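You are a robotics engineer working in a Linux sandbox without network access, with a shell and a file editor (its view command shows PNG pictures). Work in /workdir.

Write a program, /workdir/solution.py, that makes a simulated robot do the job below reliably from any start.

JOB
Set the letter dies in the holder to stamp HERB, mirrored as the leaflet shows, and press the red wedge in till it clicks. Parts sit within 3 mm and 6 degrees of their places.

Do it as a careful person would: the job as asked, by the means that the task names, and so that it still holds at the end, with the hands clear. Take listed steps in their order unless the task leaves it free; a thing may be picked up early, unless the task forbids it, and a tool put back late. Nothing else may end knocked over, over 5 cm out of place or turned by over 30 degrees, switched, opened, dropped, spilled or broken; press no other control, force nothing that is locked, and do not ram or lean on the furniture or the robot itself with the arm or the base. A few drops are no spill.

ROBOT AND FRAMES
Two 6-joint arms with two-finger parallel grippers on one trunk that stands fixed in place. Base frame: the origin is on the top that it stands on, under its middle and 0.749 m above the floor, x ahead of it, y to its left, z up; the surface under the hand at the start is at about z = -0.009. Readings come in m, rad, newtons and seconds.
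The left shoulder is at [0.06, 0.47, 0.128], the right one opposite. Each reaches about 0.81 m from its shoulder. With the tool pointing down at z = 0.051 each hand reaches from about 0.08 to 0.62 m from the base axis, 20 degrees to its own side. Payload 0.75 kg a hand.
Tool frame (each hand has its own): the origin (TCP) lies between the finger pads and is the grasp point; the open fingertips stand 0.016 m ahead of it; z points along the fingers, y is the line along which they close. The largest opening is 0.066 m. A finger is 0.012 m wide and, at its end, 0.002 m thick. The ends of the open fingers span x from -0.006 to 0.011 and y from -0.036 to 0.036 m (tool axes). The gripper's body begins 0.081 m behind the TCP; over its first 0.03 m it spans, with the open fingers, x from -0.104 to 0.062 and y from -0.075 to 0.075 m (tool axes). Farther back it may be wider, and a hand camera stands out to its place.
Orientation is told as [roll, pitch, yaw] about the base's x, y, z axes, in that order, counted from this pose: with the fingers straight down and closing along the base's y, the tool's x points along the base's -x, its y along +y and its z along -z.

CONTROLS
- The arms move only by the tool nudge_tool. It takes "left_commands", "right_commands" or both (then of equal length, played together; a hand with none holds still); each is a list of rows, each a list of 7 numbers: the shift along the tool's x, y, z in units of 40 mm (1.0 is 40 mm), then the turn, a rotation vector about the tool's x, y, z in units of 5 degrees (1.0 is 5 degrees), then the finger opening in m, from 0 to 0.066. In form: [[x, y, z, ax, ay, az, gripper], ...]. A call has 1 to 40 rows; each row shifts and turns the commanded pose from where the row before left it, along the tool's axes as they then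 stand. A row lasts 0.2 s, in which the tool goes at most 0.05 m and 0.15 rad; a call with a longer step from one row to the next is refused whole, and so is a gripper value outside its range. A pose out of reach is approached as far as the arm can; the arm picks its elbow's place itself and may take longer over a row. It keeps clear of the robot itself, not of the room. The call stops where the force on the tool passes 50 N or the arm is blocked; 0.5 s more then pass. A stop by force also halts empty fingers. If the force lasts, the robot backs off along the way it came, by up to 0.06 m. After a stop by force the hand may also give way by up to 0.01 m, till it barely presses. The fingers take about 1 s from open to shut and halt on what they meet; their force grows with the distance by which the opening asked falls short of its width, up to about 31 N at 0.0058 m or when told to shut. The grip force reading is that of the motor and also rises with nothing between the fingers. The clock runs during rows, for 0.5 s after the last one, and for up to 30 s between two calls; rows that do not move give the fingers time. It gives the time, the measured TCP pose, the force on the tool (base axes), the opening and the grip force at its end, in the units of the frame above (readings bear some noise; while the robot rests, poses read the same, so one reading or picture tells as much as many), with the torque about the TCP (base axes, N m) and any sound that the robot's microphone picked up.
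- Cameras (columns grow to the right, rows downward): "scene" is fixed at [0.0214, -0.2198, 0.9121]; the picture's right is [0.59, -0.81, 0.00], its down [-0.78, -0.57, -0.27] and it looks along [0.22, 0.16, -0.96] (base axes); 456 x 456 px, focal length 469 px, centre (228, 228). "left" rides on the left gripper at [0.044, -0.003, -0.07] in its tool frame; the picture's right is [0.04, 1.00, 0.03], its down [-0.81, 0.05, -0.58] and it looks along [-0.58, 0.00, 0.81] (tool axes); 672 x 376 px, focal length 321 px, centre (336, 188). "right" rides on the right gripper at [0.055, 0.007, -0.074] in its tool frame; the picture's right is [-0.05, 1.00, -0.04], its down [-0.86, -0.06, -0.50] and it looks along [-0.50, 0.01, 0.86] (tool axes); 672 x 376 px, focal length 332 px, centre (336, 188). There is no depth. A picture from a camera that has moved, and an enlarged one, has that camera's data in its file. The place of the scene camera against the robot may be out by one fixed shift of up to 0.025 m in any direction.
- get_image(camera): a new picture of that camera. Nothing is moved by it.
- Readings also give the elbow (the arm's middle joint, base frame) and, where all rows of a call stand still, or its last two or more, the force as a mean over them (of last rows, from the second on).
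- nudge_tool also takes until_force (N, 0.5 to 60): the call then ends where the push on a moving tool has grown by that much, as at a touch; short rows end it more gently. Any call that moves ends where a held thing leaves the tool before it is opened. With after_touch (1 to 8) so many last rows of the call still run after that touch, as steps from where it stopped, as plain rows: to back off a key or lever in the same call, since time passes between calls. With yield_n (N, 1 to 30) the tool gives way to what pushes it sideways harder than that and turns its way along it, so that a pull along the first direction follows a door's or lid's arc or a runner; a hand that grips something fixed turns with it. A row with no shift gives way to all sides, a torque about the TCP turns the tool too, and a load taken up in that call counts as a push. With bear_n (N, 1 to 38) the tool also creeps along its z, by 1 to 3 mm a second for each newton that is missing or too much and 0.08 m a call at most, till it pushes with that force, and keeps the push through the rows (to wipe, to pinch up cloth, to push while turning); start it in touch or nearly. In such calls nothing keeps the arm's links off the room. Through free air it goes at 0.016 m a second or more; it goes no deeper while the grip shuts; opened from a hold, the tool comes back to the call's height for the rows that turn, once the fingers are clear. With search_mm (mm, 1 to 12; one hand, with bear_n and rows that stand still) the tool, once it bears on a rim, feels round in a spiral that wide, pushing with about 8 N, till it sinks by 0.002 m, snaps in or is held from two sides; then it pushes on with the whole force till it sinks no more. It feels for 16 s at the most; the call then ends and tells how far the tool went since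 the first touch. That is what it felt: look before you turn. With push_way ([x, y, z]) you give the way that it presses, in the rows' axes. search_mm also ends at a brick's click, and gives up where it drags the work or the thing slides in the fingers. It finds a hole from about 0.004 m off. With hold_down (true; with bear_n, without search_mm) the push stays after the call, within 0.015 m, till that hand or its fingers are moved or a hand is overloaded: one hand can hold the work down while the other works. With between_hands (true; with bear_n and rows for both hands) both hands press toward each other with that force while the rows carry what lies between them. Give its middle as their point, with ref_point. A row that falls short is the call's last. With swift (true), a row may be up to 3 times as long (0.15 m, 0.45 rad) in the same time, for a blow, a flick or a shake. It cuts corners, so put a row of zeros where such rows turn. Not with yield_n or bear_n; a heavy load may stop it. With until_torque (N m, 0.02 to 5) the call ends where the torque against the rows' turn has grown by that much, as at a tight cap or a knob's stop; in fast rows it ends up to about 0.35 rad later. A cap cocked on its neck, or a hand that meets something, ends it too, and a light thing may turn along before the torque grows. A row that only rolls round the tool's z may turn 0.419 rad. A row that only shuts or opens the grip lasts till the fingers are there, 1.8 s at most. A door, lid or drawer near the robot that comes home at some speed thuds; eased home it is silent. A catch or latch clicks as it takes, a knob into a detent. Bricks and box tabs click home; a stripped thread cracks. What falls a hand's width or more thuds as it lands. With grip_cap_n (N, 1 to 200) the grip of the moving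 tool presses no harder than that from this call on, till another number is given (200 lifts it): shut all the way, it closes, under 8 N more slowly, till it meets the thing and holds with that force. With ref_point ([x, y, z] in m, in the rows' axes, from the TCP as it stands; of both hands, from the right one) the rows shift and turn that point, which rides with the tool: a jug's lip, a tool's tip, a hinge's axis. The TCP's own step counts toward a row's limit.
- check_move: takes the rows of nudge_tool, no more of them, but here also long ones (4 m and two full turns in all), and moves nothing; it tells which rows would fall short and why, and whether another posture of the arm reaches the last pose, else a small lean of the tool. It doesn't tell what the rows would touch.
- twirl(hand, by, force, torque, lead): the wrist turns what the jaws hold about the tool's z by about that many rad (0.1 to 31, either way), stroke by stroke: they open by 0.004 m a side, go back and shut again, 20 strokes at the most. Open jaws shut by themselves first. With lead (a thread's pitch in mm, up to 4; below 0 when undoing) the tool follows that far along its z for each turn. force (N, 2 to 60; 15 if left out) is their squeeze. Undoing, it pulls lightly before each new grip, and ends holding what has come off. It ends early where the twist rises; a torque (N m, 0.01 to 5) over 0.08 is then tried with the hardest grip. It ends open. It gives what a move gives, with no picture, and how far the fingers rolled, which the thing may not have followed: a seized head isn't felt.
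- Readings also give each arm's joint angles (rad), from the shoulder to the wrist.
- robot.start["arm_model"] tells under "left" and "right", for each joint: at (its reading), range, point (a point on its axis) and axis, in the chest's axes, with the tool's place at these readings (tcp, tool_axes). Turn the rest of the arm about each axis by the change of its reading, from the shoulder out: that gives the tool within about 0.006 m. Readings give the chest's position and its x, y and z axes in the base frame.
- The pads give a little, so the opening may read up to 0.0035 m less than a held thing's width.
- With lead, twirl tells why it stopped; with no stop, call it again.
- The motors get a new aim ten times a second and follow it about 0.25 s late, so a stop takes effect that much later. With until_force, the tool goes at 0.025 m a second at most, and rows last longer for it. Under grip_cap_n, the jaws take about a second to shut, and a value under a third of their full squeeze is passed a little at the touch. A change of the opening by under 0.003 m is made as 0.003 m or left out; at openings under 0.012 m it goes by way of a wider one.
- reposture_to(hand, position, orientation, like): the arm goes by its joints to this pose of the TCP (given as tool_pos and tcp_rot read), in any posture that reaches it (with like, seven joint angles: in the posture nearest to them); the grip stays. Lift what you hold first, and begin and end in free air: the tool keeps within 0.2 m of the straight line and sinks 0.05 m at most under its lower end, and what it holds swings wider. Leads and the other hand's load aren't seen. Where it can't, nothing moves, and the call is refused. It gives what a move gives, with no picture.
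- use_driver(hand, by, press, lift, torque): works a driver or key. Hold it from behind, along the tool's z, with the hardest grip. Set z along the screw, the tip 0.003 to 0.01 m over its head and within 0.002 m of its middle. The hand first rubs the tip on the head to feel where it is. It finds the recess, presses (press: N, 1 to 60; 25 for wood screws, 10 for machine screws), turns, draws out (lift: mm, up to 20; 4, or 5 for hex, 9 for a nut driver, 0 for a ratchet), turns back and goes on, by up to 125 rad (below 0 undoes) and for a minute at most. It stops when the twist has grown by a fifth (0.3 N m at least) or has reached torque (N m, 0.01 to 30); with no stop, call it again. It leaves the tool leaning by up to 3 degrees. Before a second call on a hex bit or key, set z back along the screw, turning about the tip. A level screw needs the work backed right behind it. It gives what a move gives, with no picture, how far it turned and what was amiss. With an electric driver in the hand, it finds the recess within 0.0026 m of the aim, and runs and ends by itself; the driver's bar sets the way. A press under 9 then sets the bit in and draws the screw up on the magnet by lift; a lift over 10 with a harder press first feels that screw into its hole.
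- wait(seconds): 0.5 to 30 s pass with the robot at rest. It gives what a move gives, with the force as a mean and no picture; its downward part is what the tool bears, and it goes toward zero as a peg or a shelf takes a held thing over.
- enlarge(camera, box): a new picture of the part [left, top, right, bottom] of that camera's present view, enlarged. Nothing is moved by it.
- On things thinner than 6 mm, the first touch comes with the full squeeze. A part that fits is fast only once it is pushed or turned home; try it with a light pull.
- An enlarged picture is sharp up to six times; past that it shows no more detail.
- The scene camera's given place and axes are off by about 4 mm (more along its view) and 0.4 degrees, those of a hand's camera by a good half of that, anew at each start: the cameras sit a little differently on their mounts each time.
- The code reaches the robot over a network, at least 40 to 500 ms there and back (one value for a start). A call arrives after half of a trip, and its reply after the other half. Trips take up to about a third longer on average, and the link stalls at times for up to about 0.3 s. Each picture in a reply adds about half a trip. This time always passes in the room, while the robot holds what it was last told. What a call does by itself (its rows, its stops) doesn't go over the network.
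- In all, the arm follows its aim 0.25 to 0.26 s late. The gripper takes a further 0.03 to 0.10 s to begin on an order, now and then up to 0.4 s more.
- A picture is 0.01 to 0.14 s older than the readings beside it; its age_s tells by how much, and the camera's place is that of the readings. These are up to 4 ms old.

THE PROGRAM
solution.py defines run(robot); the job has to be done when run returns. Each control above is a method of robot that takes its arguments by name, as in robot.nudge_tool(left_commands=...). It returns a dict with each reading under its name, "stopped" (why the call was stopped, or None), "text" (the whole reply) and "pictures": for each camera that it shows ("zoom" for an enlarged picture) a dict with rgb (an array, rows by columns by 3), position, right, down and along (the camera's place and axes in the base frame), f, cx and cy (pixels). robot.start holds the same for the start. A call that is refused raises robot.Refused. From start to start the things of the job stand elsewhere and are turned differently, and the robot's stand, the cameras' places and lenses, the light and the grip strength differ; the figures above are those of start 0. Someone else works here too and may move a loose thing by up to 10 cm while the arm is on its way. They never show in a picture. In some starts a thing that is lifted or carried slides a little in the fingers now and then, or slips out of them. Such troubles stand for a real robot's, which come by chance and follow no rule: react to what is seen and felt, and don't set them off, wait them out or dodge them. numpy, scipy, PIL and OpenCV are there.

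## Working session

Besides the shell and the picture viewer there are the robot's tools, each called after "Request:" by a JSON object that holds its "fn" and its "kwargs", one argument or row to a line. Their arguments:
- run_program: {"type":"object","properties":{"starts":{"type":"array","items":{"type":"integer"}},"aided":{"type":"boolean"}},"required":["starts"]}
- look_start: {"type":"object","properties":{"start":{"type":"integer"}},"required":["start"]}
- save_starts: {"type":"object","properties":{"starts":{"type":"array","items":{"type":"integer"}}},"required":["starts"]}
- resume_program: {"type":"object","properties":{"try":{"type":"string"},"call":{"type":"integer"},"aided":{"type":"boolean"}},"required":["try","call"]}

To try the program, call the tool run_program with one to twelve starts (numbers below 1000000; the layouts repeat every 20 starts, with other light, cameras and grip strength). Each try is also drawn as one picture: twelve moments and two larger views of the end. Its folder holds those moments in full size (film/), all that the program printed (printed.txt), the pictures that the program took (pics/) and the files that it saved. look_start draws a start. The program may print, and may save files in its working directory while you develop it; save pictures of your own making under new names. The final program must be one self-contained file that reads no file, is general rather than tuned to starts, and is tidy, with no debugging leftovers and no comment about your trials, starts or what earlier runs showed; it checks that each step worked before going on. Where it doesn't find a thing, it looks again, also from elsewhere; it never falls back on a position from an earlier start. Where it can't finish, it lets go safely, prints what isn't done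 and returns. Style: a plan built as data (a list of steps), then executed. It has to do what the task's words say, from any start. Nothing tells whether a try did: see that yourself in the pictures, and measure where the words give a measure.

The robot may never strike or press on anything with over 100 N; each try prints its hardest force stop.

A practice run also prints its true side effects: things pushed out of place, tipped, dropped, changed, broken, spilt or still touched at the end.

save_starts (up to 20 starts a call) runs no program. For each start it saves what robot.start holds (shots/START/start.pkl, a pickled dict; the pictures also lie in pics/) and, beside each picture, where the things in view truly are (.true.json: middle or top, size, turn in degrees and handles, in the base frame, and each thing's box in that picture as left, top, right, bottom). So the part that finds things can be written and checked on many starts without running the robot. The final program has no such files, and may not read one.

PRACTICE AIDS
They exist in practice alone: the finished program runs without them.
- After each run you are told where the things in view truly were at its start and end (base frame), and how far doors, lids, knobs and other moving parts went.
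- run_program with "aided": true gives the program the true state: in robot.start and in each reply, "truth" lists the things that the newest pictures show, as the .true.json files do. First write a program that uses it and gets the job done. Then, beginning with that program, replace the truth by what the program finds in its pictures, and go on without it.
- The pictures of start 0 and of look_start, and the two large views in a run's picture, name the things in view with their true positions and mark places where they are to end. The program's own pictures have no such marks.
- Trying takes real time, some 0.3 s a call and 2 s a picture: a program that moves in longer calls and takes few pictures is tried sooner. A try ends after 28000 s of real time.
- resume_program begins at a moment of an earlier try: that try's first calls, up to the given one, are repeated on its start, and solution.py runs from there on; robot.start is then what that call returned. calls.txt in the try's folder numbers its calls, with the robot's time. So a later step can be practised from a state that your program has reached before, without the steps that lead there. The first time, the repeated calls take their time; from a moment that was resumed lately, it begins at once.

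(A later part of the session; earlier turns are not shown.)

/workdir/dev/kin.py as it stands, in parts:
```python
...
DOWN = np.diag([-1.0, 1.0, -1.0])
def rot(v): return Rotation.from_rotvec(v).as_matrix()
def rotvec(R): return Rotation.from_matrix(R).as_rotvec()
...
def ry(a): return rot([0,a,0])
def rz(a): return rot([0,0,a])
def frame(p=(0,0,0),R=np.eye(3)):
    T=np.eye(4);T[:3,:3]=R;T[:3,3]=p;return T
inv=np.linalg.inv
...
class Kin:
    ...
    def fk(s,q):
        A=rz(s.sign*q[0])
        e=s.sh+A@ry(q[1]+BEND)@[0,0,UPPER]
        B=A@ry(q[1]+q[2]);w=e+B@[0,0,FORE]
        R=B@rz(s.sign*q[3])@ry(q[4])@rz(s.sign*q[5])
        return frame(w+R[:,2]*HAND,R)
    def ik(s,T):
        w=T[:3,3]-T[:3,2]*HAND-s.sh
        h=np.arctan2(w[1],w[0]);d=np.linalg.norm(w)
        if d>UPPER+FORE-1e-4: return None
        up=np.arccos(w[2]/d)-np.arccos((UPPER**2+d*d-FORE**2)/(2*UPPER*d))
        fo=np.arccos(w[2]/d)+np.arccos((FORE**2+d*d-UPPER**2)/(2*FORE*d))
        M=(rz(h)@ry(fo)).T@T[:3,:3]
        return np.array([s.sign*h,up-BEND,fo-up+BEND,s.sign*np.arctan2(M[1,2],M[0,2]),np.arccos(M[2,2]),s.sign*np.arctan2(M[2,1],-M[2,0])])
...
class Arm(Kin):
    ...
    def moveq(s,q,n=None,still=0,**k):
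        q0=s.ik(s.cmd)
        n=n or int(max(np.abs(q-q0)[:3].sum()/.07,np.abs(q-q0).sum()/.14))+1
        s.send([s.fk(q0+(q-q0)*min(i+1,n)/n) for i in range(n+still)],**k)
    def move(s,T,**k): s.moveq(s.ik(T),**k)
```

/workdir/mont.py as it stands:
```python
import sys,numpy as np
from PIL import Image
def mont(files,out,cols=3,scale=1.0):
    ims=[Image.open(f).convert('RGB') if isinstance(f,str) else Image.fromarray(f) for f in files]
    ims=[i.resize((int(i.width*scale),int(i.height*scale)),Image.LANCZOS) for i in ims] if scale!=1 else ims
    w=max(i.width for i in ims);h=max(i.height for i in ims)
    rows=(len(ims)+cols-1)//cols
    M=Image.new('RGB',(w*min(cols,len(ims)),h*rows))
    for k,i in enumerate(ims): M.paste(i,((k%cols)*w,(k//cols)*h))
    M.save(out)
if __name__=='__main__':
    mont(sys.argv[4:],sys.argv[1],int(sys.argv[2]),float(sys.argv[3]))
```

View /workdir/pics/a.png

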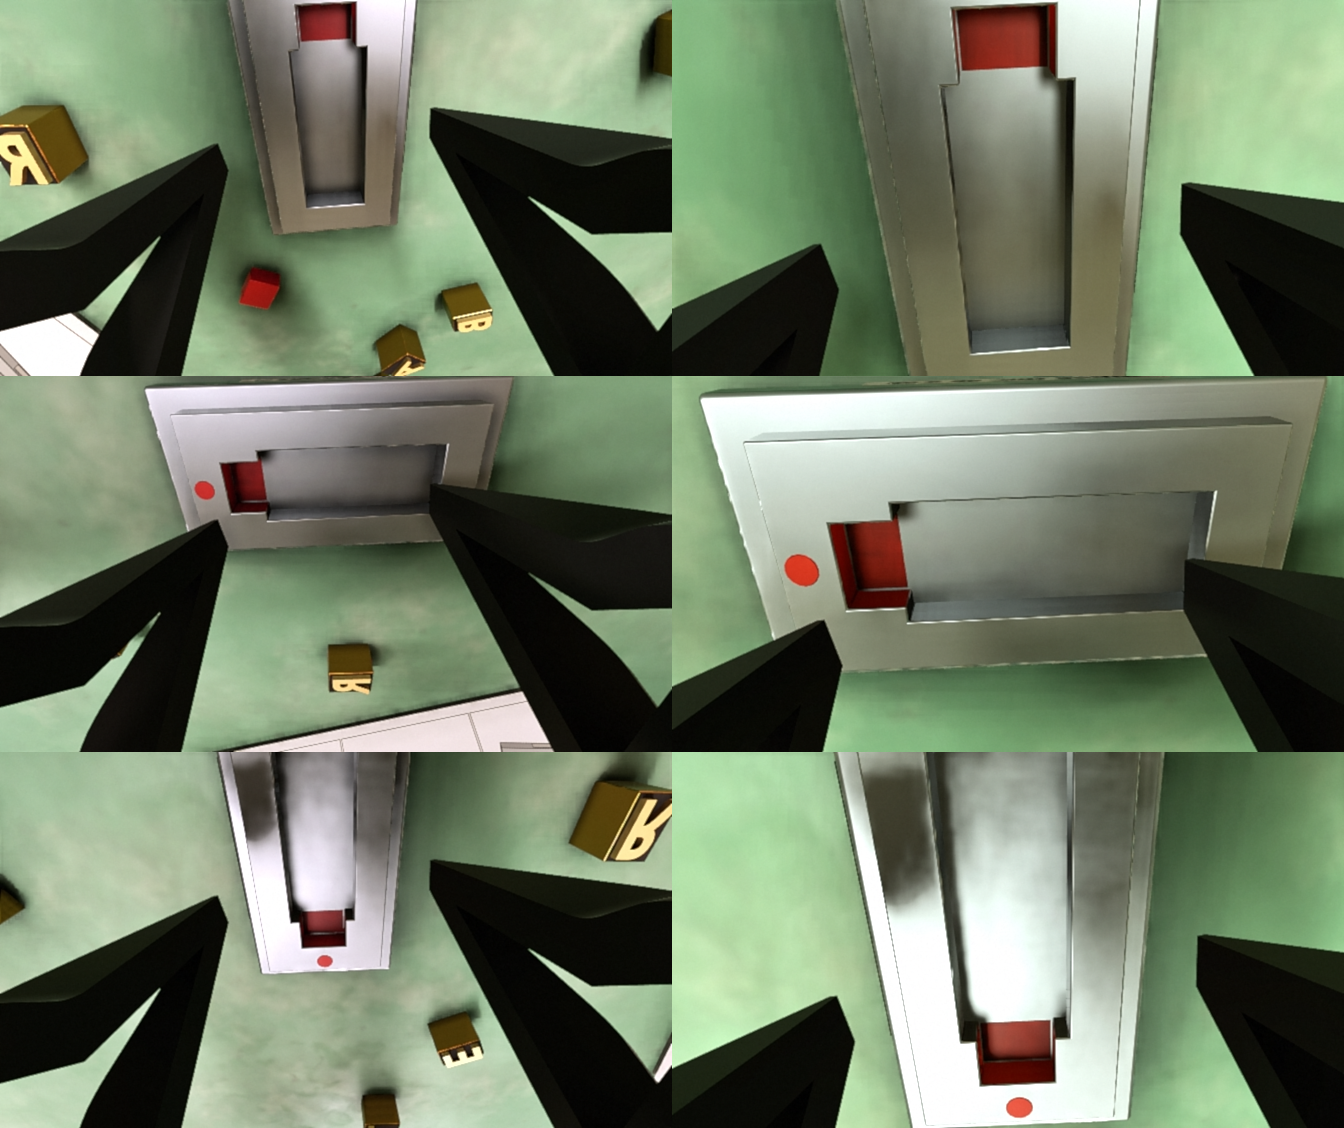

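View /workdir/pics/b.png

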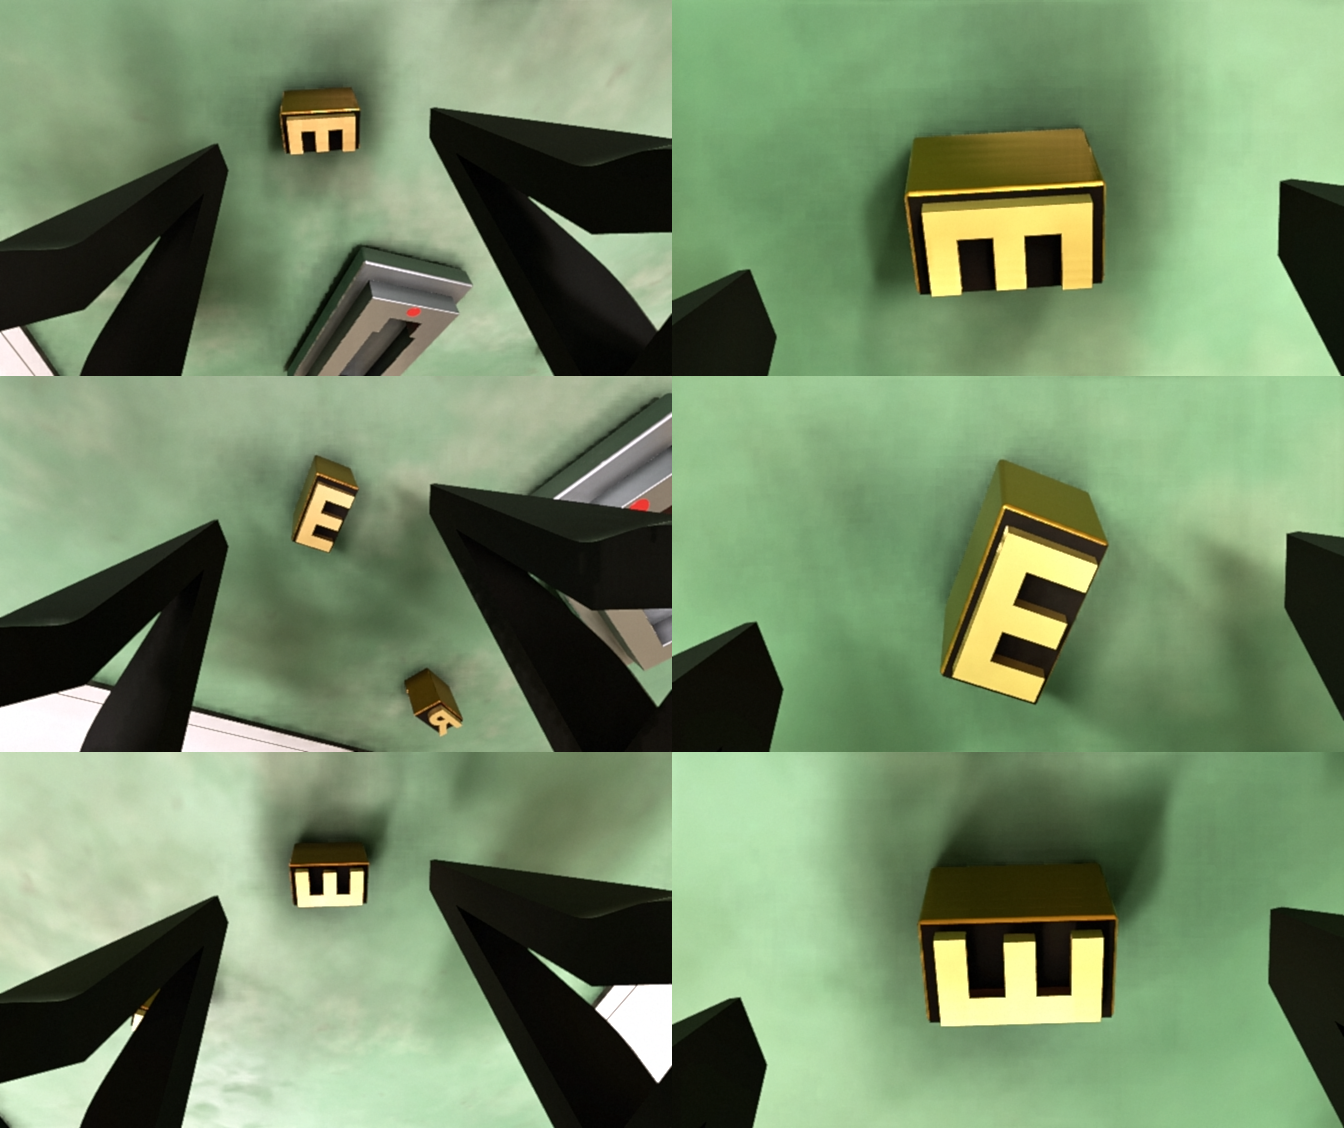

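```bash
cd /workdir && cat > dev/a1.py <<'E'
import sys; sys.path.insert(0,'dev')
from kin import *
import cv2
shots,log=pickle.load(open('runs/005_start1/data.pkl','rb'))
def cam(p): return frame(p['position'],np.array([p['right'],p['down'],p['along']]).T)
for s in shots[:5:2]+shots[-1:]: print(s['tag'],(inv(s['T'])@cam(s))[:3])
qc=np.array([l[0] for l in log]);q=np.array([l[1] for l in log])
im=np.full((6*150,1250,3),255,np.uint8)
for j in range(6):
    m=qc[:,j].mean()
    for arr,col in((qc,(255,0,0)),(q,(0,0,255))):
        pts=np.c_[np.arange(len(q))*20+20,75+150*j-(arr[:,j]-m)*1700].astype(np.int32)
        cv2.polylines(im,[pts],False,col,1,cv2.LINE_AA)
    e=qc[:,j]-q[:,j];dq=np.diff(q[:,j])
    up=e[1:][dq>.002];dn=e[1:][dq<-.002]
    print(j,'up',len(up),up.mean().round(4),up.std().round(4),'dn',len(dn),dn.mean().round(4),dn.std().round(4),'range',e.min().round(4),e.max().round(4))
cv2.imwrite('pics/a.png',im)
E
python3 dev/a1.py
```

```text
holder [[-0.1411 -0.8106 -0.5683  0.0462]
 [ 0.9881 -0.1506 -0.0305  0.0045]
 [-0.0609 -0.5659  0.8223 -0.075 ]]
holder [[-0.144  -0.81   -0.5685  0.0464]
 [ 0.9878 -0.1526 -0.0326  0.0047]
 [-0.0603 -0.5663  0.8221 -0.0749]]
holder [[-0.1472 -0.8099 -0.5678  0.0461]
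 [ 0.9873 -0.1562 -0.0331  0.0047]
 [-0.0618 -0.5655  0.8224 -0.0751]]
wz [[-0.0228 -0.7663 -0.642   0.0469]
 [ 0.9986 -0.0487  0.0227 -0.0079]
 [-0.0486 -0.6407  0.7662 -0.0734]]
0 up 20 0.0028 0.0014 dn 14 -0.004 0.0021 range -0.0074 0.0051
1 up 8 0.0023 0.0057 dn 5 -0.0246 0.0019 range -0.0296 0.0092
2 up 18 0.0085 0.004 dn 19 -0.0007 0.0044 range -0.0127 0.0182
3 up 23 0.0054 0.003 dn 20 0.0008 0.0025 range -0.0043 0.0091
4 up 24 -0.0012 0.0039 dn 27 -0.0026 0.004 range -0.0101 0.006
5 up 15 0.0072 0.0025 dn 14 -0.0016 0.0033 range -0.0075 0.0122
```

View /workdir/pics/a.png

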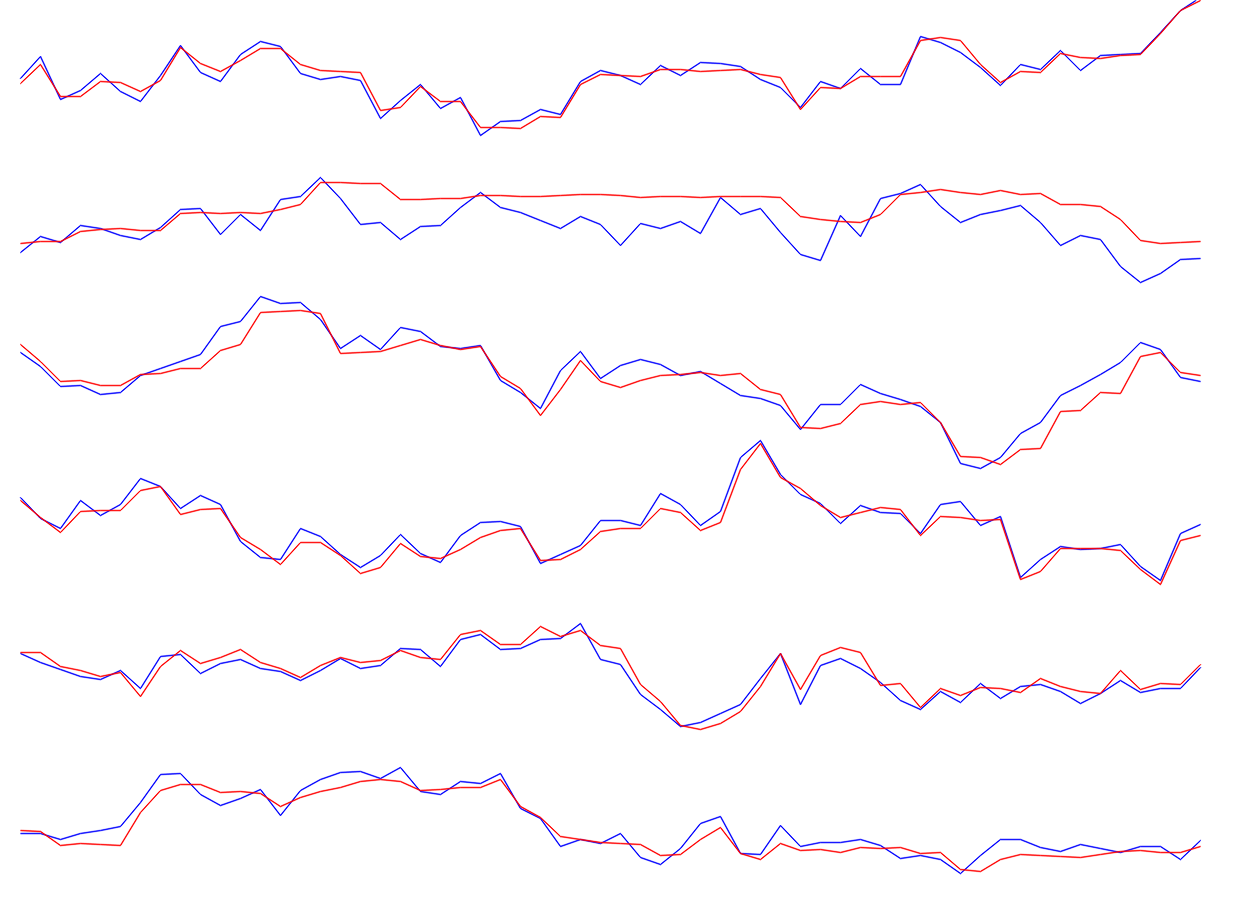

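```bash
cd /workdir && cat > dev/a2.py <<'E'
import sys; sys.path.insert(0,'dev')
from kin import *
import cv2
shots,log=pickle.load(open('runs/005_start1/data.pkl','rb'))
k=Kin('right')
def jac(q):
    T=k.fk(q);J=np.zeros((6,6))
    for j in range(6):
        d=np.zeros(6);d[j]=1e-6;U=k.fk(q+d);J[:3,j]=(U[:3,3]-T[:3,3])/1e-6;J[3:,j]=rotvec(U[:3,:3]@T[:3,:3].T)/1e-6
    return J
qc=np.array([l[0] for l in log]);q=np.array([l[1] for l in log])
print(q[0])
tau=np.array([-jac(l[1]).T@np.r_[l[2],l[3]] for l in log])
im=np.full((6*150,1250,3),255,np.uint8)
for j in range(6):
    e=qc[:,j]-q[:,j];kp=np.diff(e)@np.diff(tau[:,j])/(np.diff(e)@np.diff(e))
    print(j,kp,tau[:,j].min(),tau[:,j].max())
    for arr,col in((e,(255,0,0)),(tau[:,j]/kp,(0,0,255)),(e*0,(0,0,0))):
        pts=np.c_[np.arange(len(q))*20+20,75+150*j-(arr)*2500].astype(np.int32)
        cv2.polylines(im,[pts],False,col,1,cv2.LINE_AA)
cv2.imwrite('pics/a.png',im)
E
python3 dev/a2.py
```

```text
[ 1.0253  0.6631  1.1042 -0.0008  1.3844 -0.2765]
0 64.23551129186042 -0.8356808922772984 0.6821783748876719
1 -0.26557551510314703 -2.0337201897705426 2.1255527678213704
2 270.59201887365805 -3.777423216169429 4.345554955932971
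3 11.888741309560913 -0.3009286360146085 0.3658670411165988
4 134.74927340283404 -2.719796196251797 3.241049755151149
5 11.90702639845688 -0.14265623480662912 0.15472736077003868
```

View /workdir/pics/a.png

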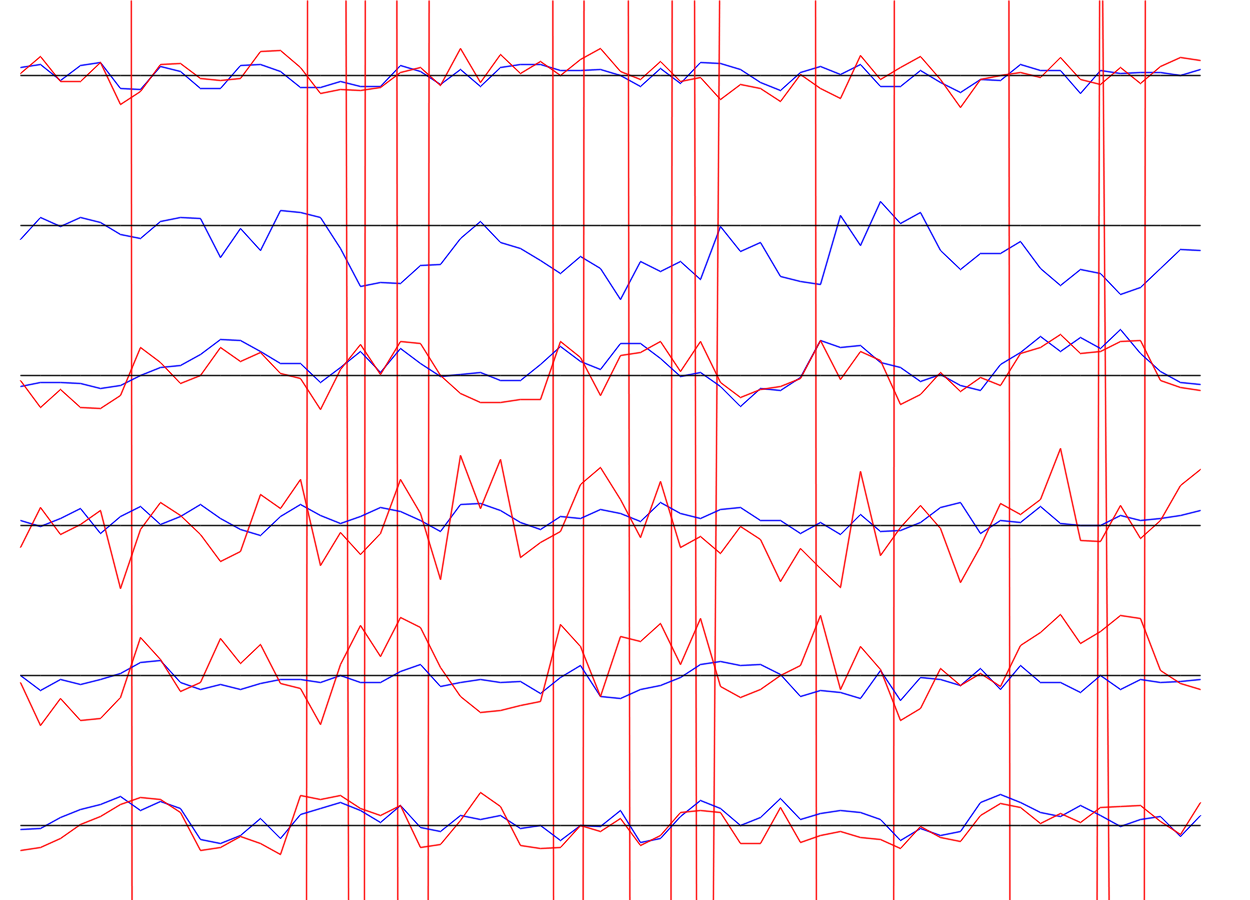

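```bash
cd /workdir && cat > dev/a3.py <<'E'
import sys,re; sys.path.insert(0,'dev')
from kin import *
np.set_printoptions(precision=1,suppress=True,linewidth=200,floatmode='fixed')
k=Kin('right');cmd=None
for L in open('runs/004_start1/printed.txt'):
    if not re.match('zero|down|ax',L): continue
    g=[np.array(x.replace(',',' ').split(),float) for x in re.findall(r'\[([^\]]+)\]',L)]
    T=frame(g[0]/1000,Rotation.from_euler('xyz',g[1]).as_matrix()@DOWN)
    if cmd is None: cmd=T
    d=np.zeros(3)
    if L.startswith('down'): d[2]=.08
    if L.startswith('ax'): d[int(L[2])]=-.001 if '-1mm' in L else .001
    cmd=cmd@frame(d)
    print(L[:8],k.ik(cmd)[[0,1,2,4]]*1000,k.ik(T)[[0,1,2,4]]*1000,(k.ik(cmd)-k.ik(T))[[0,1,2,4]]*1000,g[2])
E
python3 dev/a3.py
```

```text
zero 0.8 [ 920.6  338.3 1186.4 1638.1] [ 920.6  338.3 1186.4 1638.1] [0.0 0.0 0.0 0.0] [ 0.1  0.0 -0.1]
zero 1.6 [ 920.6  338.3 1186.4 1638.1] [ 920.6  338.3 1186.4 1638.1] [0.0 0.0 0.0 0.0] [ 0.5  0.0 -0.1]
zero 2.4 [ 920.6  338.3 1186.4 1638.1] [ 920.6  338.3 1186.4 1638.1] [0.0 0.0 0.0 0.0] [-0.3  0.7 -0.5]
zero 3.2 [ 920.6  338.3 1186.4 1638.1] [ 920.6  338.3 1186.4 1638.1] [0.0 0.0 0.0 0.0] [-0.3 -0.7 -0.9]
down80 4 [ 920.8  356.4 1427.0 1379.4] [ 920.7  351.2 1415.8 1379.9] [ 0.1  5.2 11.1 -0.5] [1.8 0.2 2.5]
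zero 5.4 [ 920.8  356.4 1427.0 1379.4] [ 920.9  351.8 1416.4 1378.9] [-0.0  4.6 10.6  0.5] [2.0 1.6 3.2]
zero 6.2 [ 920.8  356.4 1427.0 1379.4] [ 920.9  351.8 1416.4 1378.9] [-0.0  4.6 10.6  0.5] [1.3 0.6 3.8]
ax0 1mm  [ 922.6  354.4 1430.1 1378.3] [ 921.2  352.7 1419.1 1379.7] [ 1.4  1.7 11.0 -1.3] [2.3 1.9 3.1]
ax0 1mm  [ 924.3  352.3 1433.2 1377.3] [ 921.1  352.9 1423.5 1377.8] [ 3.3 -0.6  9.7 -0.5] [2.4 3.2 3.8]
ax0 1mm  [ 926.1  350.3 1436.3 1376.2] [ 922.8  352.7 1430.3 1374.8] [ 3.3 -2.4  6.0  1.4] [3.3 4.8 0.9]
ax0 1mm  [ 927.9  348.2 1439.4 1375.2] [ 923.5  352.5 1433.7 1375.0] [ 4.4 -4.3  5.7  0.2] [4.9 6.0 1.0]
ax0 1mm  [ 929.7  346.2 1442.5 1374.1] [ 924.0  352.1 1435.1 1374.0] [ 5.6 -5.9  7.4  0.1] [4.6 4.8 2.1]
ax0 1mm  [ 931.5  344.2 1445.5 1373.1] [ 926.0  352.0 1441.7 1371.1] [ 5.4 -7.8  3.8  2.0] [5.4 7.4 1.9]
ax0 1mm  [ 933.2  342.2 1448.5 1372.0] [ 928.4  351.7 1441.8 1371.3] [ 4.8 -9.5  6.8  0.8] [5.4 7.9 0.0]
ax0 1mm  [ 935.0  340.2 1451.6 1371.0] [ 930.2  352.6 1445.7 1370.9] [  4.8 -12.4   5.9   0.1] [7.1 8.7 1.1]
ax0 -1mm [ 933.2  342.2 1448.5 1372.0] [ 930.2  352.6 1445.7 1370.9] [  3.0 -10.4   2.8   1.1] [ 4.9  5.2 -0.4]
ax0 -1mm [ 931.5  344.2 1445.5 1373.1] [ 930.2  352.6 1445.7 1370.9] [ 1.3 -8.4 -0.2  2.2] [ 4.2  6.6 -0.5]
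ax0 -1mm [ 929.7  346.2 1442.5 1374.1] [ 930.2  352.6 1445.7 1370.9] [-0.5 -6.4 -3.3  3.2] [ 1.8  1.9 -0.9]
ax0 -1mm [ 927.9  348.2 1439.4 1375.2] [ 930.2  352.1 1446.4 1370.6] [-2.4 -3.9 -7.0  4.5] [-2.2 -2.4 -2.4]
ax0 -1mm [ 926.1  350.3 1436.3 1376.2] [ 930.5  353.3 1439.9 1378.2] [-4.4 -3.0 -3.6 -2.0] [-3.8 -3.6 -3.7]
ax0 -1mm [ 924.3  352.3 1433.2 1377.3] [ 929.0  352.2 1442.6 1376.6] [-4.7  0.1 -9.4  0.7] [-3.5 -2.6 -2.2]
ax0 -1mm [ 922.6  354.4 1430.1 1378.3] [ 926.6  351.9 1438.6 1377.2] [-4.0  2.5 -8.5  1.2] [-4.9 -6.3 -2.4]
ax0 -1mm [ 920.8  356.4 1427.0 1379.4] [ 925.5  351.9 1438.6 1377.2] [ -4.7   4.5 -11.6   2.3] [-5.0 -4.7 -1.7]
ax1 1mm  [ 922.2  359.1 1422.8 1380.9] [ 925.7  352.3 1433.0 1377.5] [ -3.5   6.8 -10.2   3.4] [-5.9 -7.0 -2.4]
ax1 1mm  [ 923.5  361.8 1418.7 1382.3] [ 925.6  353.1 1428.8 1378.2] [ -2.1   8.8 -10.1   4.1] [-6.5 -7.8 -2.2]
ax1 1mm  [ 924.8  364.6 1414.5 1383.7] [ 925.4  354.9 1425.6 1382.3] [ -0.6   9.7 -11.2   1.5] [-7.5 -9.4 -1.0]
ax1 1mm  [ 926.1  367.3 1410.3 1385.2] [ 925.9  357.6 1418.7 1383.7] [ 0.2  9.7 -8.4  1.5] [-6.1 -7.6 -1.6]
ax1 1mm  [ 927.4  370.1 1406.0 1386.7] [ 925.5  361.8 1414.2 1384.0] [ 1.9  8.2 -8.1  2.7] [-5.7 -9.3 -1.9]
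ax1 1mm  [ 928.7  372.8 1401.8 1388.2] [ 925.5  361.8 1414.2 1384.0] [  3.2  11.0 -12.4   4.2] [-5.7 -8.5 -2.8]
ax1 1mm  [ 930.0  375.6 1397.5 1389.7] [ 925.4  368.5 1406.6 1386.1] [ 4.6  7.1 -9.1  3.5] [-5.9 -8.8 -1.9]
ax1 1mm  [ 931.3  378.4 1393.2 1391.2] [ 924.4  371.6 1400.3 1389.3] [ 7.0  6.7 -7.1  1.9] [-5.5 -9.0 -2.8]
ax1 -1mm [ 930.0  375.6 1397.5 1389.7] [ 924.4  371.6 1400.1 1389.6] [ 5.7  4.0 -2.6  0.1] [-3.3 -6.7 -1.9]
ax1 -1mm [ 928.7  372.8 1401.8 1388.2] [ 924.4  371.6 1400.1 1389.6] [ 4.4  1.3  1.7 -1.4] [-0.8 -1.3 -0.2]
ax1 -1mm [ 927.4  370.1 1406.0 1386.7] [ 925.1  371.5 1400.4 1388.0] [ 2.3 -1.5  5.6 -1.3] [2.9 2.1 2.2]
ax1 -1mm [ 926.1  367.3 1410.3 1385.2] [ 925.2  371.3 1402.1 1386.6] [ 0.9 -4.0  8.2 -1.3] [4.3 5.3 1.8]
ax1 -1mm [ 924.8  364.6 1414.5 1383.7] [ 925.1  372.7 1407.6 1384.5] [-0.3 -8.1  6.9 -0.8] [5.4 6.5 1.1]
ax1 -1mm [ 923.5  361.8 1418.7 1382.3] [ 925.1  371.9 1409.8 1383.1] [ -1.7 -10.1   8.9  -0.8] [5.4 6.6 1.3]
ax1 -1mm [ 922.2  359.1 1422.8 1380.9] [ 925.5  370.5 1417.5 1380.6] [ -3.4 -11.4   5.3   0.3] [6.9 9.4 1.0]
ax1 -1mm [ 920.8  356.4 1427.0 1379.4] [ 923.5  371.0 1419.8 1377.8] [ -2.7 -14.6   7.2   1.6] [6.0 8.9 1.7]
ax2 1mm  [ 920.8  357.1 1429.4 1376.4] [ 922.8  371.3 1424.5 1376.2] [ -2.0 -14.2   4.8   0.2] [ 6.6 10.1  0.9]
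ax2 1mm  [ 920.8  357.7 1431.7 1373.3] [ 923.1  371.5 1424.8 1372.9] [ -2.3 -13.8   6.9   0.5] [5.2 7.7 0.1]
ax2 1mm  [ 920.8  358.4 1434.1 1370.3] [ 923.2  370.2 1430.6 1366.8] [ -2.3 -11.8   3.5   3.5] [6.2 8.3 0.7]
ax2 1mm  [ 920.8  359.1 1436.4 1367.3] [ 922.6  370.9 1433.0 1363.7] [ -1.7 -11.7   3.4   3.5] [ 5.9  8.7 -0.1]
ax2 1mm  [ 920.8  359.8 1438.8 1364.2] [ 922.7  370.7 1433.5 1363.3] [ -1.9 -10.9   5.2   0.9] [6.0 8.1 0.9]
ax2 1mm  [ 920.8  360.5 1441.1 1361.2] [ 923.9  371.0 1436.3 1361.9] [ -3.0 -10.5   4.8  -0.8] [6.1 8.4 0.5]
ax2 1mm  [ 920.8  361.3 1443.4 1358.2] [ 923.9  371.0 1436.3 1361.9] [-3.0 -9.7  7.1 -3.8] [6.0 9.0 0.7]
ax2 1mm  [ 920.8  362.0 1445.7 1355.1] [ 924.0  370.1 1437.9 1358.4] [-3.1 -8.1  7.7 -3.2] [4.1 7.2 0.1]
ax2 -1mm [ 920.8  361.3 1443.4 1358.2] [ 923.0  371.0 1439.0 1357.6] [-2.1 -9.7  4.4  0.5] [5.9 7.7 1.2]
ax2 -1mm [ 920.8  360.5 1441.1 1361.2] [ 923.4  371.4 1438.7 1359.1] [ -2.6 -10.9   2.3   2.1] [5.3 8.2 0.4]
ax2 -1mm [ 920.8  359.8 1438.8 1364.2] [ 923.7  370.2 1440.3 1360.9] [ -2.8 -10.3  -1.6   3.3] [ 3.3  4.3 -1.3]
ax2 -1mm [ 920.8  359.1 1436.4 1367.3] [ 923.8  370.5 1440.0 1364.6] [ -3.0 -11.3  -3.5   2.7] [ 0.9  1.3 -3.4]
ax2 -1mm [ 920.8  358.4 1434.1 1370.3] [ 923.1  371.8 1438.2 1367.0] [ -2.2 -13.4  -4.1   3.3] [ 2.5  3.3 -3.7]
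ax2 -1mm [ 920.8  357.7 1431.7 1373.3] [ 923.3  372.4 1437.4 1368.0] [ -2.5 -14.6  -5.7   5.3] [ 2.0  3.7 -2.8]
ax2 -1mm [ 920.8  357.1 1429.4 1376.4] [ 923.1  371.8 1438.3 1372.4] [ -2.2 -14.8  -9.0   3.9] [-0.1 -0.4 -5.3]
ax2 -1mm [ 920.8  356.4 1427.0 1379.4] [ 923.1  370.5 1438.7 1373.4] [ -2.3 -14.1 -11.7   6.0] [-1.0 -0.1 -4.6]
```

```bash
cd /workdir && cat > dev/a4.py <<'E'
import sys,json; sys.path.insert(0,'dev')
from kin import *
from scipy.optimize import least_squares
shots,log=pickle.load(open('runs/005_start1/data.pkl','rb'))
def cam(p): return frame(p['position'],np.array([p['right'],p['down'],p['along']]).T)
sc=json.load(open('runs/003_start1/pics/006_zoom.json'))
H=frame([.332,-.02,-.008],rz(np.radians(-105)))
names='h1 ux0 ux1 uy sx0 sx1 sy px py dx fl pf'.split()
g0=np.array([16,-60,60,28,-45,30,15,45,11,53,16,10.])
def P(g):
    h1,ux0,ux1,uy,sx0,sx1,sy,px,py,dx,fl,pf=g
    d={'dot':(dx,0,27)}
    for n,s in(('+',1),('-',-1)):
        d.update({'b0'+n:(-70,36*s,h1),'b1'+n:(70,36*s,h1),'u0'+n:(ux0,uy*s,27),'u1'+n:(ux1,uy*s,27),'s0'+n:(sx0,sy*s,27),'s1'+n:(sx1,sy*s,27),'p0'+n:(sx1,py*s,27),'p1'+n:(px,py*s,27),'f0'+n:(sx0,sy*s,fl),'g1'+n:(70,36*s,0),'g0'+n:(-70,36*s,0),'q1'+n:(px,py*s,pf)})
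    return d
obs=[(sc,(912,456),{'b0+':(965,655),'b1+':(1279,545),'b1-':(1340,690),'b0-':(1022,807),'u0+':(996,652),'u1+':(1262,558),'u1-':(1308,681),'u0-':(1042,779),'s0+':(1040,668),'s1+':(1207,608),'s1-':(1231,672),'s0-':(1063,732),'p1+':(1245,604),'p1-':(1261,652),'dot':(1271,620)}),
(shots[3],(672,376),{'u1-':(745,443),'u0-':(1289,423),'u0+':(1228,659),'s1-':(891,503),'s0-':(1216,491),'s1+':(908,622),'p1-':(828,523),'p0-':(893,519),'p0+':(906,608),'p1+':(847,610),'dot':(802,570),'b1-':(701,398),'b0-':(1324,381),'q1+':(861,561)}),
(shots[1],(672,0),{'s1+':(941,85),'s1-':(1076,78),'s0+':(970,353),'s0-':(1069,348),'p1+':(951,7),'p1-':(1057,2),'p0+':(958,84),'p0-':(1057,79),'f0+':(973,331)})]
def res(x):
    d=P(x[:12]);r=[]
    for i,(p,o,pts) in enumerate(obs):
        v=x[12+6*i:18+6*i];T=inv(cam(p)@frame(v[:3]/1000,rot(v[3:]/100)))@H
        for k,uv in pts.items():
            X=T@np.r_[np.array(d[k])/1000,1]
            r+=[p['cx']+p['f']*X[0]/X[2]-uv[0]+o[0],p['cy']+p['f']*X[1]/X[2]-uv[1]+o[1]]
    return r
o=least_squares(res,np.r_[g0,np.zeros(18)])
print(dict(zip(names,o.x[:12].round(1))),np.std(o.fun));print(o.x[12:].reshape(3,6))
E
python3 dev/a4.py; fc-list | head; find / -name "*.ttf" 2>/dev/null | head
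```

```text
{'h1': np.float64(15.9), 'ux0': np.float64(-57.9), 'ux1': np.float64(58.9), 'uy': np.float64(29.6), 'sx0': np.float64(-44.3), 'sx1': np.float64(30.7), 'sy': np.float64(15.2), 'px': np.float64(46.0), 'py': np.float64(11.2), 'dx': np.float64(54.1), 'fl': np.float64(15.3), 'pf': np.float64(-3.2)} 1.6232898544903123
[[ 43.5259  30.0849 -45.3477   3.5687  -5.8627   1.3963]
 [-10.8936  -2.1319  -9.4691  -2.1148   7.6943  -9.9362]
 [ -1.4315   3.5556 -10.353    4.0923   3.1272 -11.5913]]
```

```bash
cd /workdir && cat dev/kin.py > solution.py; cat >> solution.py <<'E'
import cv2
def cam(p): return frame(p['position'],np.array([p['right'],p['down'],p['along']]).T)
def proj(p,X):
    d=np.array(X)-p['position'];return np.array([p['cx']+p['f']*(d@p['right'])/(d@p['along']),p['cy']+p['f']*(d@p['down'])/(d@p['along'])])
def run(robot):
    tr={t['name']:t for t in robot.start['truth']}
    arms={h:Arm(robot,h) for h in('left','right')}
    shots=[]
    def park(a):
        T=a.cmd.copy();T[2,3]=max(T[2,3],.13)
        if a.ik(T) is not None: a.move(T)
        a.move(frame([.28,-.47*a.sign,.22],DOWN))
    for a in arms.values():
        a.mount=inv(a.T)@cam(robot.start['pictures'][a.side]);park(a)
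    def shot(a,tag,box=None):
        c=a.side if a else 'scene'
        r=robot.get_image(camera=c) if box is None else robot.enlarge(camera=c,box=[float(b) for b in box])
        tr.update({t['name']:t for t in r['truth']})
        p=list(r['pictures'].values())[0];p.update(tag=tag,side=c,truth=dict(tr),zoom=box is not None)
        if a: p.update(T=a.T,cmd=a.cmd,grip=a.r[c+'_grip_width'],joints=a.r[c+'_joint angles'])
        shots.append(p);return p
    def zoom(a,tag,p,X,k):
        uv=proj(p,X);im=p['rgb'].astype(int);h,w=im.shape[:2]
        if a:
            m=((im[...,0]>im[...,1])&(im[...,0]>im[...,2]*1.35+20)).astype(np.uint8)
            n,lab,st,ce=cv2.connectedComponentsWithStats(cv2.dilate(m,np.ones((7,7))))
            ce=ce[1:][st[1:,4]>300]
            if len(ce): uv=ce[np.argmin(np.linalg.norm(ce-uv,axis=1))]
        u=np.clip(uv[0],w/2/k,w-w/2/k);v=np.clip(uv[1],h/2/k,h-h/2/k)
        shot(a,tag,[u-w/2/k,v-h/2/k,u+w/2/k,v+h/2/k])
    p=shot(None,'scene')
    L=tr['leaflet'];zoom(None,'leaflet',p,np.array(L['centre'])+rz(np.radians(L['yaw']))@(np.array(L['size'])*[.36,-.27,-.27]),6)
    zoom(None,'die holder',p,tr['die holder']['centre'],4)
    def aim(a,c,yaw,tilt,dist):
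        "camera looks at c, tilted from straight down"
        Rc=rz(yaw)@ry(-tilt)@np.array([[0,1,0],[1,0,0],[0,0,-1.]])
        T=frame(np.array(c)-Rc[:,2]*dist,Rc)@inv(a.mount);q=a.ik(T)
        w=T[:3,3]-T[:3,2]*.2
        if q is None or abs(q[5])>3 or q[4]>2.15 or abs(q[3])>1.5 or T[2,3]<.05 or np.hypot(*w[:2])<.17 or np.hypot(*T[:2,3])<.13 or max(w[0],T[0,3])>L['centre'][0]-.14: return False
        T0=a.cmd.copy();T0[2,3]+=.03
        if a.ik(T0) is not None:a.move(T0)
        a.moveq(q,still=2);return True
    rng=np.random.default_rng(1)
    for a in arms.values():
        for name in list(tr):
            if 'die' not in name and 'wedge' not in name: continue
            hold='holder' in name
            if not hold and (tr[name]['centre'][1]<0)!=(a.side=='right'): continue
            views=[(0,.19),(.3,.2),(.6,.17),(.6,.17),(.6,.2),(.75,.2),(.6,.25),(.4,.28),(.6,.18),(.9,.25)] if hold else [(0,.15),(.6,.15),(.6,.15),(.95,.19)]+([(1.1,.25),(1.1,.25),(.9,.2)] if 'wedge' in name else [])
            for tilt,dist in views:
                for k in range(60):
                    if aim(a,tr[name]['centre'],rng.uniform(-np.pi,np.pi),tilt,dist):
                        p=shot(a,name)
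                        if not hold: zoom(a,name,p,tr[name]['centre'],dist*21)
                        break
        park(a)
    pickle.dump(shots,open('data.pkl','wb'))
E
```

```text
(no output)
```

Request:
{"fn": "run_program", "kwargs": {
  "starts": [5,7,12],
  "aided": true
}}

```text
start 5: the program ran to its end; ended at 474 s after 217 calls; force stops 0; side effects: none; picture: runs/006_start5/film.png
truly, at the start (base frame, m): letter b die middle [0.323, 0.08, 0.011], turned 152.0 degrees; letter r die middle [0.303, -0.16, 0.011], turned -59.0 degrees; letter e die middle [0.246, -0.115, 0.011], turned 54.0 degrees; letter h die middle [0.115, -0.116, 0.011], turned -79.0 degrees; locking wedge middle [0.391, -0.155, 0.004], turned 115.0 degrees; die holder middle [0.24, 0.054, 0.011], turned -67.0 degrees; leaflet middle [0.569, -0.002, 0.12], turned -90.0 degrees; letter s die middle [0.276, 0.209, 0.011], turned 88.0 degrees; letter l die middle [0.32, -0.213, 0.011], turned -99.0 degrees; letter a die middle [0.204, 0.186, 0.011], turned -91.0 degrees; herb soap bar middle [0.399, 0.411, 0.015], turned -21.0 degrees
truly, at the end (base frame, m): letter b die middle [0.323, 0.08, 0.011], turned 152.0 degrees; letter r die middle [0.303, -0.16, 0.011], turned -59.0 degrees; letter e die middle [0.246, -0.115, 0.011], turned 54.0 degrees; letter h die middle [0.115, -0.116, 0.011], turned -79.0 degrees; locking wedge middle [0.391, -0.155, 0.004], turned 115.0 degrees; herb soap bar middle [0.399, 0.411, 0.015], turned -21.0 degrees; letter l die middle [0.32, -0.213, 0.011], turned -99.0 degrees; letter s die middle [0.276, 0.209, 0.011], turned 88.0 degrees; letter a die middle [0.204, 0.186, 0.011], turned -91.0 degrees

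start 7: the program ran to its end; ended at 402 s after 198 calls; force stops 0; side effects: none; picture: runs/006_start7/film.png
truly, at the start (base frame, m): letter b die middle [0.087, -0.072, 0.011], turned -94.0 degrees; letter r die middle [0.205, -0.06, 0.011], turned 146.0 degrees; letter e die middle [0.466, 0.024, 0.011], turned -105.0 degrees; letter h die middle [0.187, 0.088, 0.011], turned 71.0 degrees; locking wedge middle [0.307, 0.037, 0.004], turned -177.0 degrees; die holder middle [0.359, -0.082, 0.011], turned -83.0 degrees; letter a die middle [0.254, 0.163, 0.01], turned -140.0 degrees; letter s die middle [0.418, 0.193, 0.011], turned 107.0 degrees; letter l die middle [0.37, -0.27, 0.011], turned -79.0 degrees; leaflet middle [0.623, -0.11, 0.133], turned -81.0 degrees; herb soap bar middle [0.471, 0.332, 0.015], turned -122.0 degrees
truly, at the end (base frame, m): letter b die middle [0.087, -0.072, 0.011], turned -94.0 degrees; letter r die middle [0.205, -0.06, 0.011], turned 146.0 degrees; letter e die middle [0.466, 0.024, 0.011], turned -105.0 degrees; letter h die middle [0.101, 0.081, 0.011], turned 71.0 degrees; locking wedge middle [0.307, 0.037, 0.004], turned -177.0 degrees; letter l die middle [0.37, -0.27, 0.011], turned -79.0 degrees; herb soap bar middle [0.471, 0.332, 0.015], turned -122.0 degrees; letter a die middle [0.254, 0.163, 0.01], turned -140.0 degrees; letter s die middle [0.418, 0.193, 0.011], turned 107.0 degrees; die holder middle [0.359, -0.082, 0.011], turned -83.0 degrees

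start 12: the program ran to its end; ended at 428 s after 200 calls; force stops 0; side effects: none; picture: runs/006_start12/film.png
truly, at the start (base frame, m): letter b die middle [0.118, 0.007, 0.01], turned 145.0 degrees; letter r die middle [0.272, 0.015, 0.01], turned 93.0 degrees; letter e die middle [0.15, -0.132, 0.01], turned 94.0 degrees; letter h die middle [0.409, -0.027, 0.01], turned 116.0 degrees; locking wedge middle [0.45, -0.086, 0.004], turned -49.0 degrees; letter l die middle [0.35, -0.338, 0.012], turned -45.0 degrees; letter a die middle [0.298, 0.129, 0.01], turned -68.0 degrees; letter s die middle [0.375, 0.149, 0.011], turned 128.0 degrees; die holder middle [0.333, -0.095, 0.01], turned -87.0 degrees; herb soap bar middle [0.434, 0.309, 0.014], turned -26.0 degrees; leaflet middle [0.638, -0.129, 0.129], turned -72.0 degrees
truly, at the end (base frame, m): letter b die middle [0.118, 0.007, 0.01], turned 145.0 degrees; letter r die middle [0.272, 0.015, 0.01], turned 93.0 degrees; letter e die middle [0.15, -0.132, 0.01], turned 94.0 degrees; letter h die middle [0.409, -0.027, 0.01], turned 116.0 degrees; locking wedge middle [0.45, -0.086, 0.004], turned -49.0 degrees; letter l die middle [0.35, -0.338, 0.012], turned -45.0 degrees; letter s die middle [0.375, 0.149, 0.011], turned 128.0 degrees; letter a die middle [0.298, 0.129, 0.01], turned -68.0 degrees; die holder middle [0.333, -0.095, 0.01], turned -87.0 degrees
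```

```bash
cd /workdir; df -h . | tail -1; du -sh runs; python3 -c "
import pickle
from mont import mont
S={i:pickle.load(open(f'runs/006_start{i}/data.pkl','rb')) for i in (5,7,12)}
import collections
for i in S: print(collections.Counter(s['tag'] for s in S[i]))
mont([s['rgb'][:,130:540] for i in S for s in S[i] if 'wedge' in s['tag'] and s['zoom']][:15],'pics/a.png',5,.66)
mont([s['rgb'] for i in S for s in S[i] if s['tag']=='leaflet'],'pics/b.png',3)
"
```

```text
/dev/vda        252G  1.7G   80G   3% /
329M	runs
Counter({'die holder': 21, 'locking wedge': 14, 'letter b die': 8, 'letter s die': 8, 'letter a die': 8, 'letter r die': 8, 'letter e die': 8, 'letter h die': 8, 'letter l die': 8, 'scene': 1, 'leaflet': 1})
Counter({'die holder': 19, 'locking wedge': 14, 'letter e die': 8, 'letter h die': 8, 'letter a die': 8, 'letter s die': 8, 'letter r die': 8, 'letter l die': 8, 'letter b die': 2, 'scene': 1, 'leaflet': 1})
Counter({'die holder': 19, 'locking wedge': 14, 'letter r die': 8, 'letter a die': 8, 'letter s die': 8, 'letter e die': 8, 'letter h die': 8, 'letter l die': 8, 'letter b die': 2, 'scene': 1, 'leaflet': 1})
```

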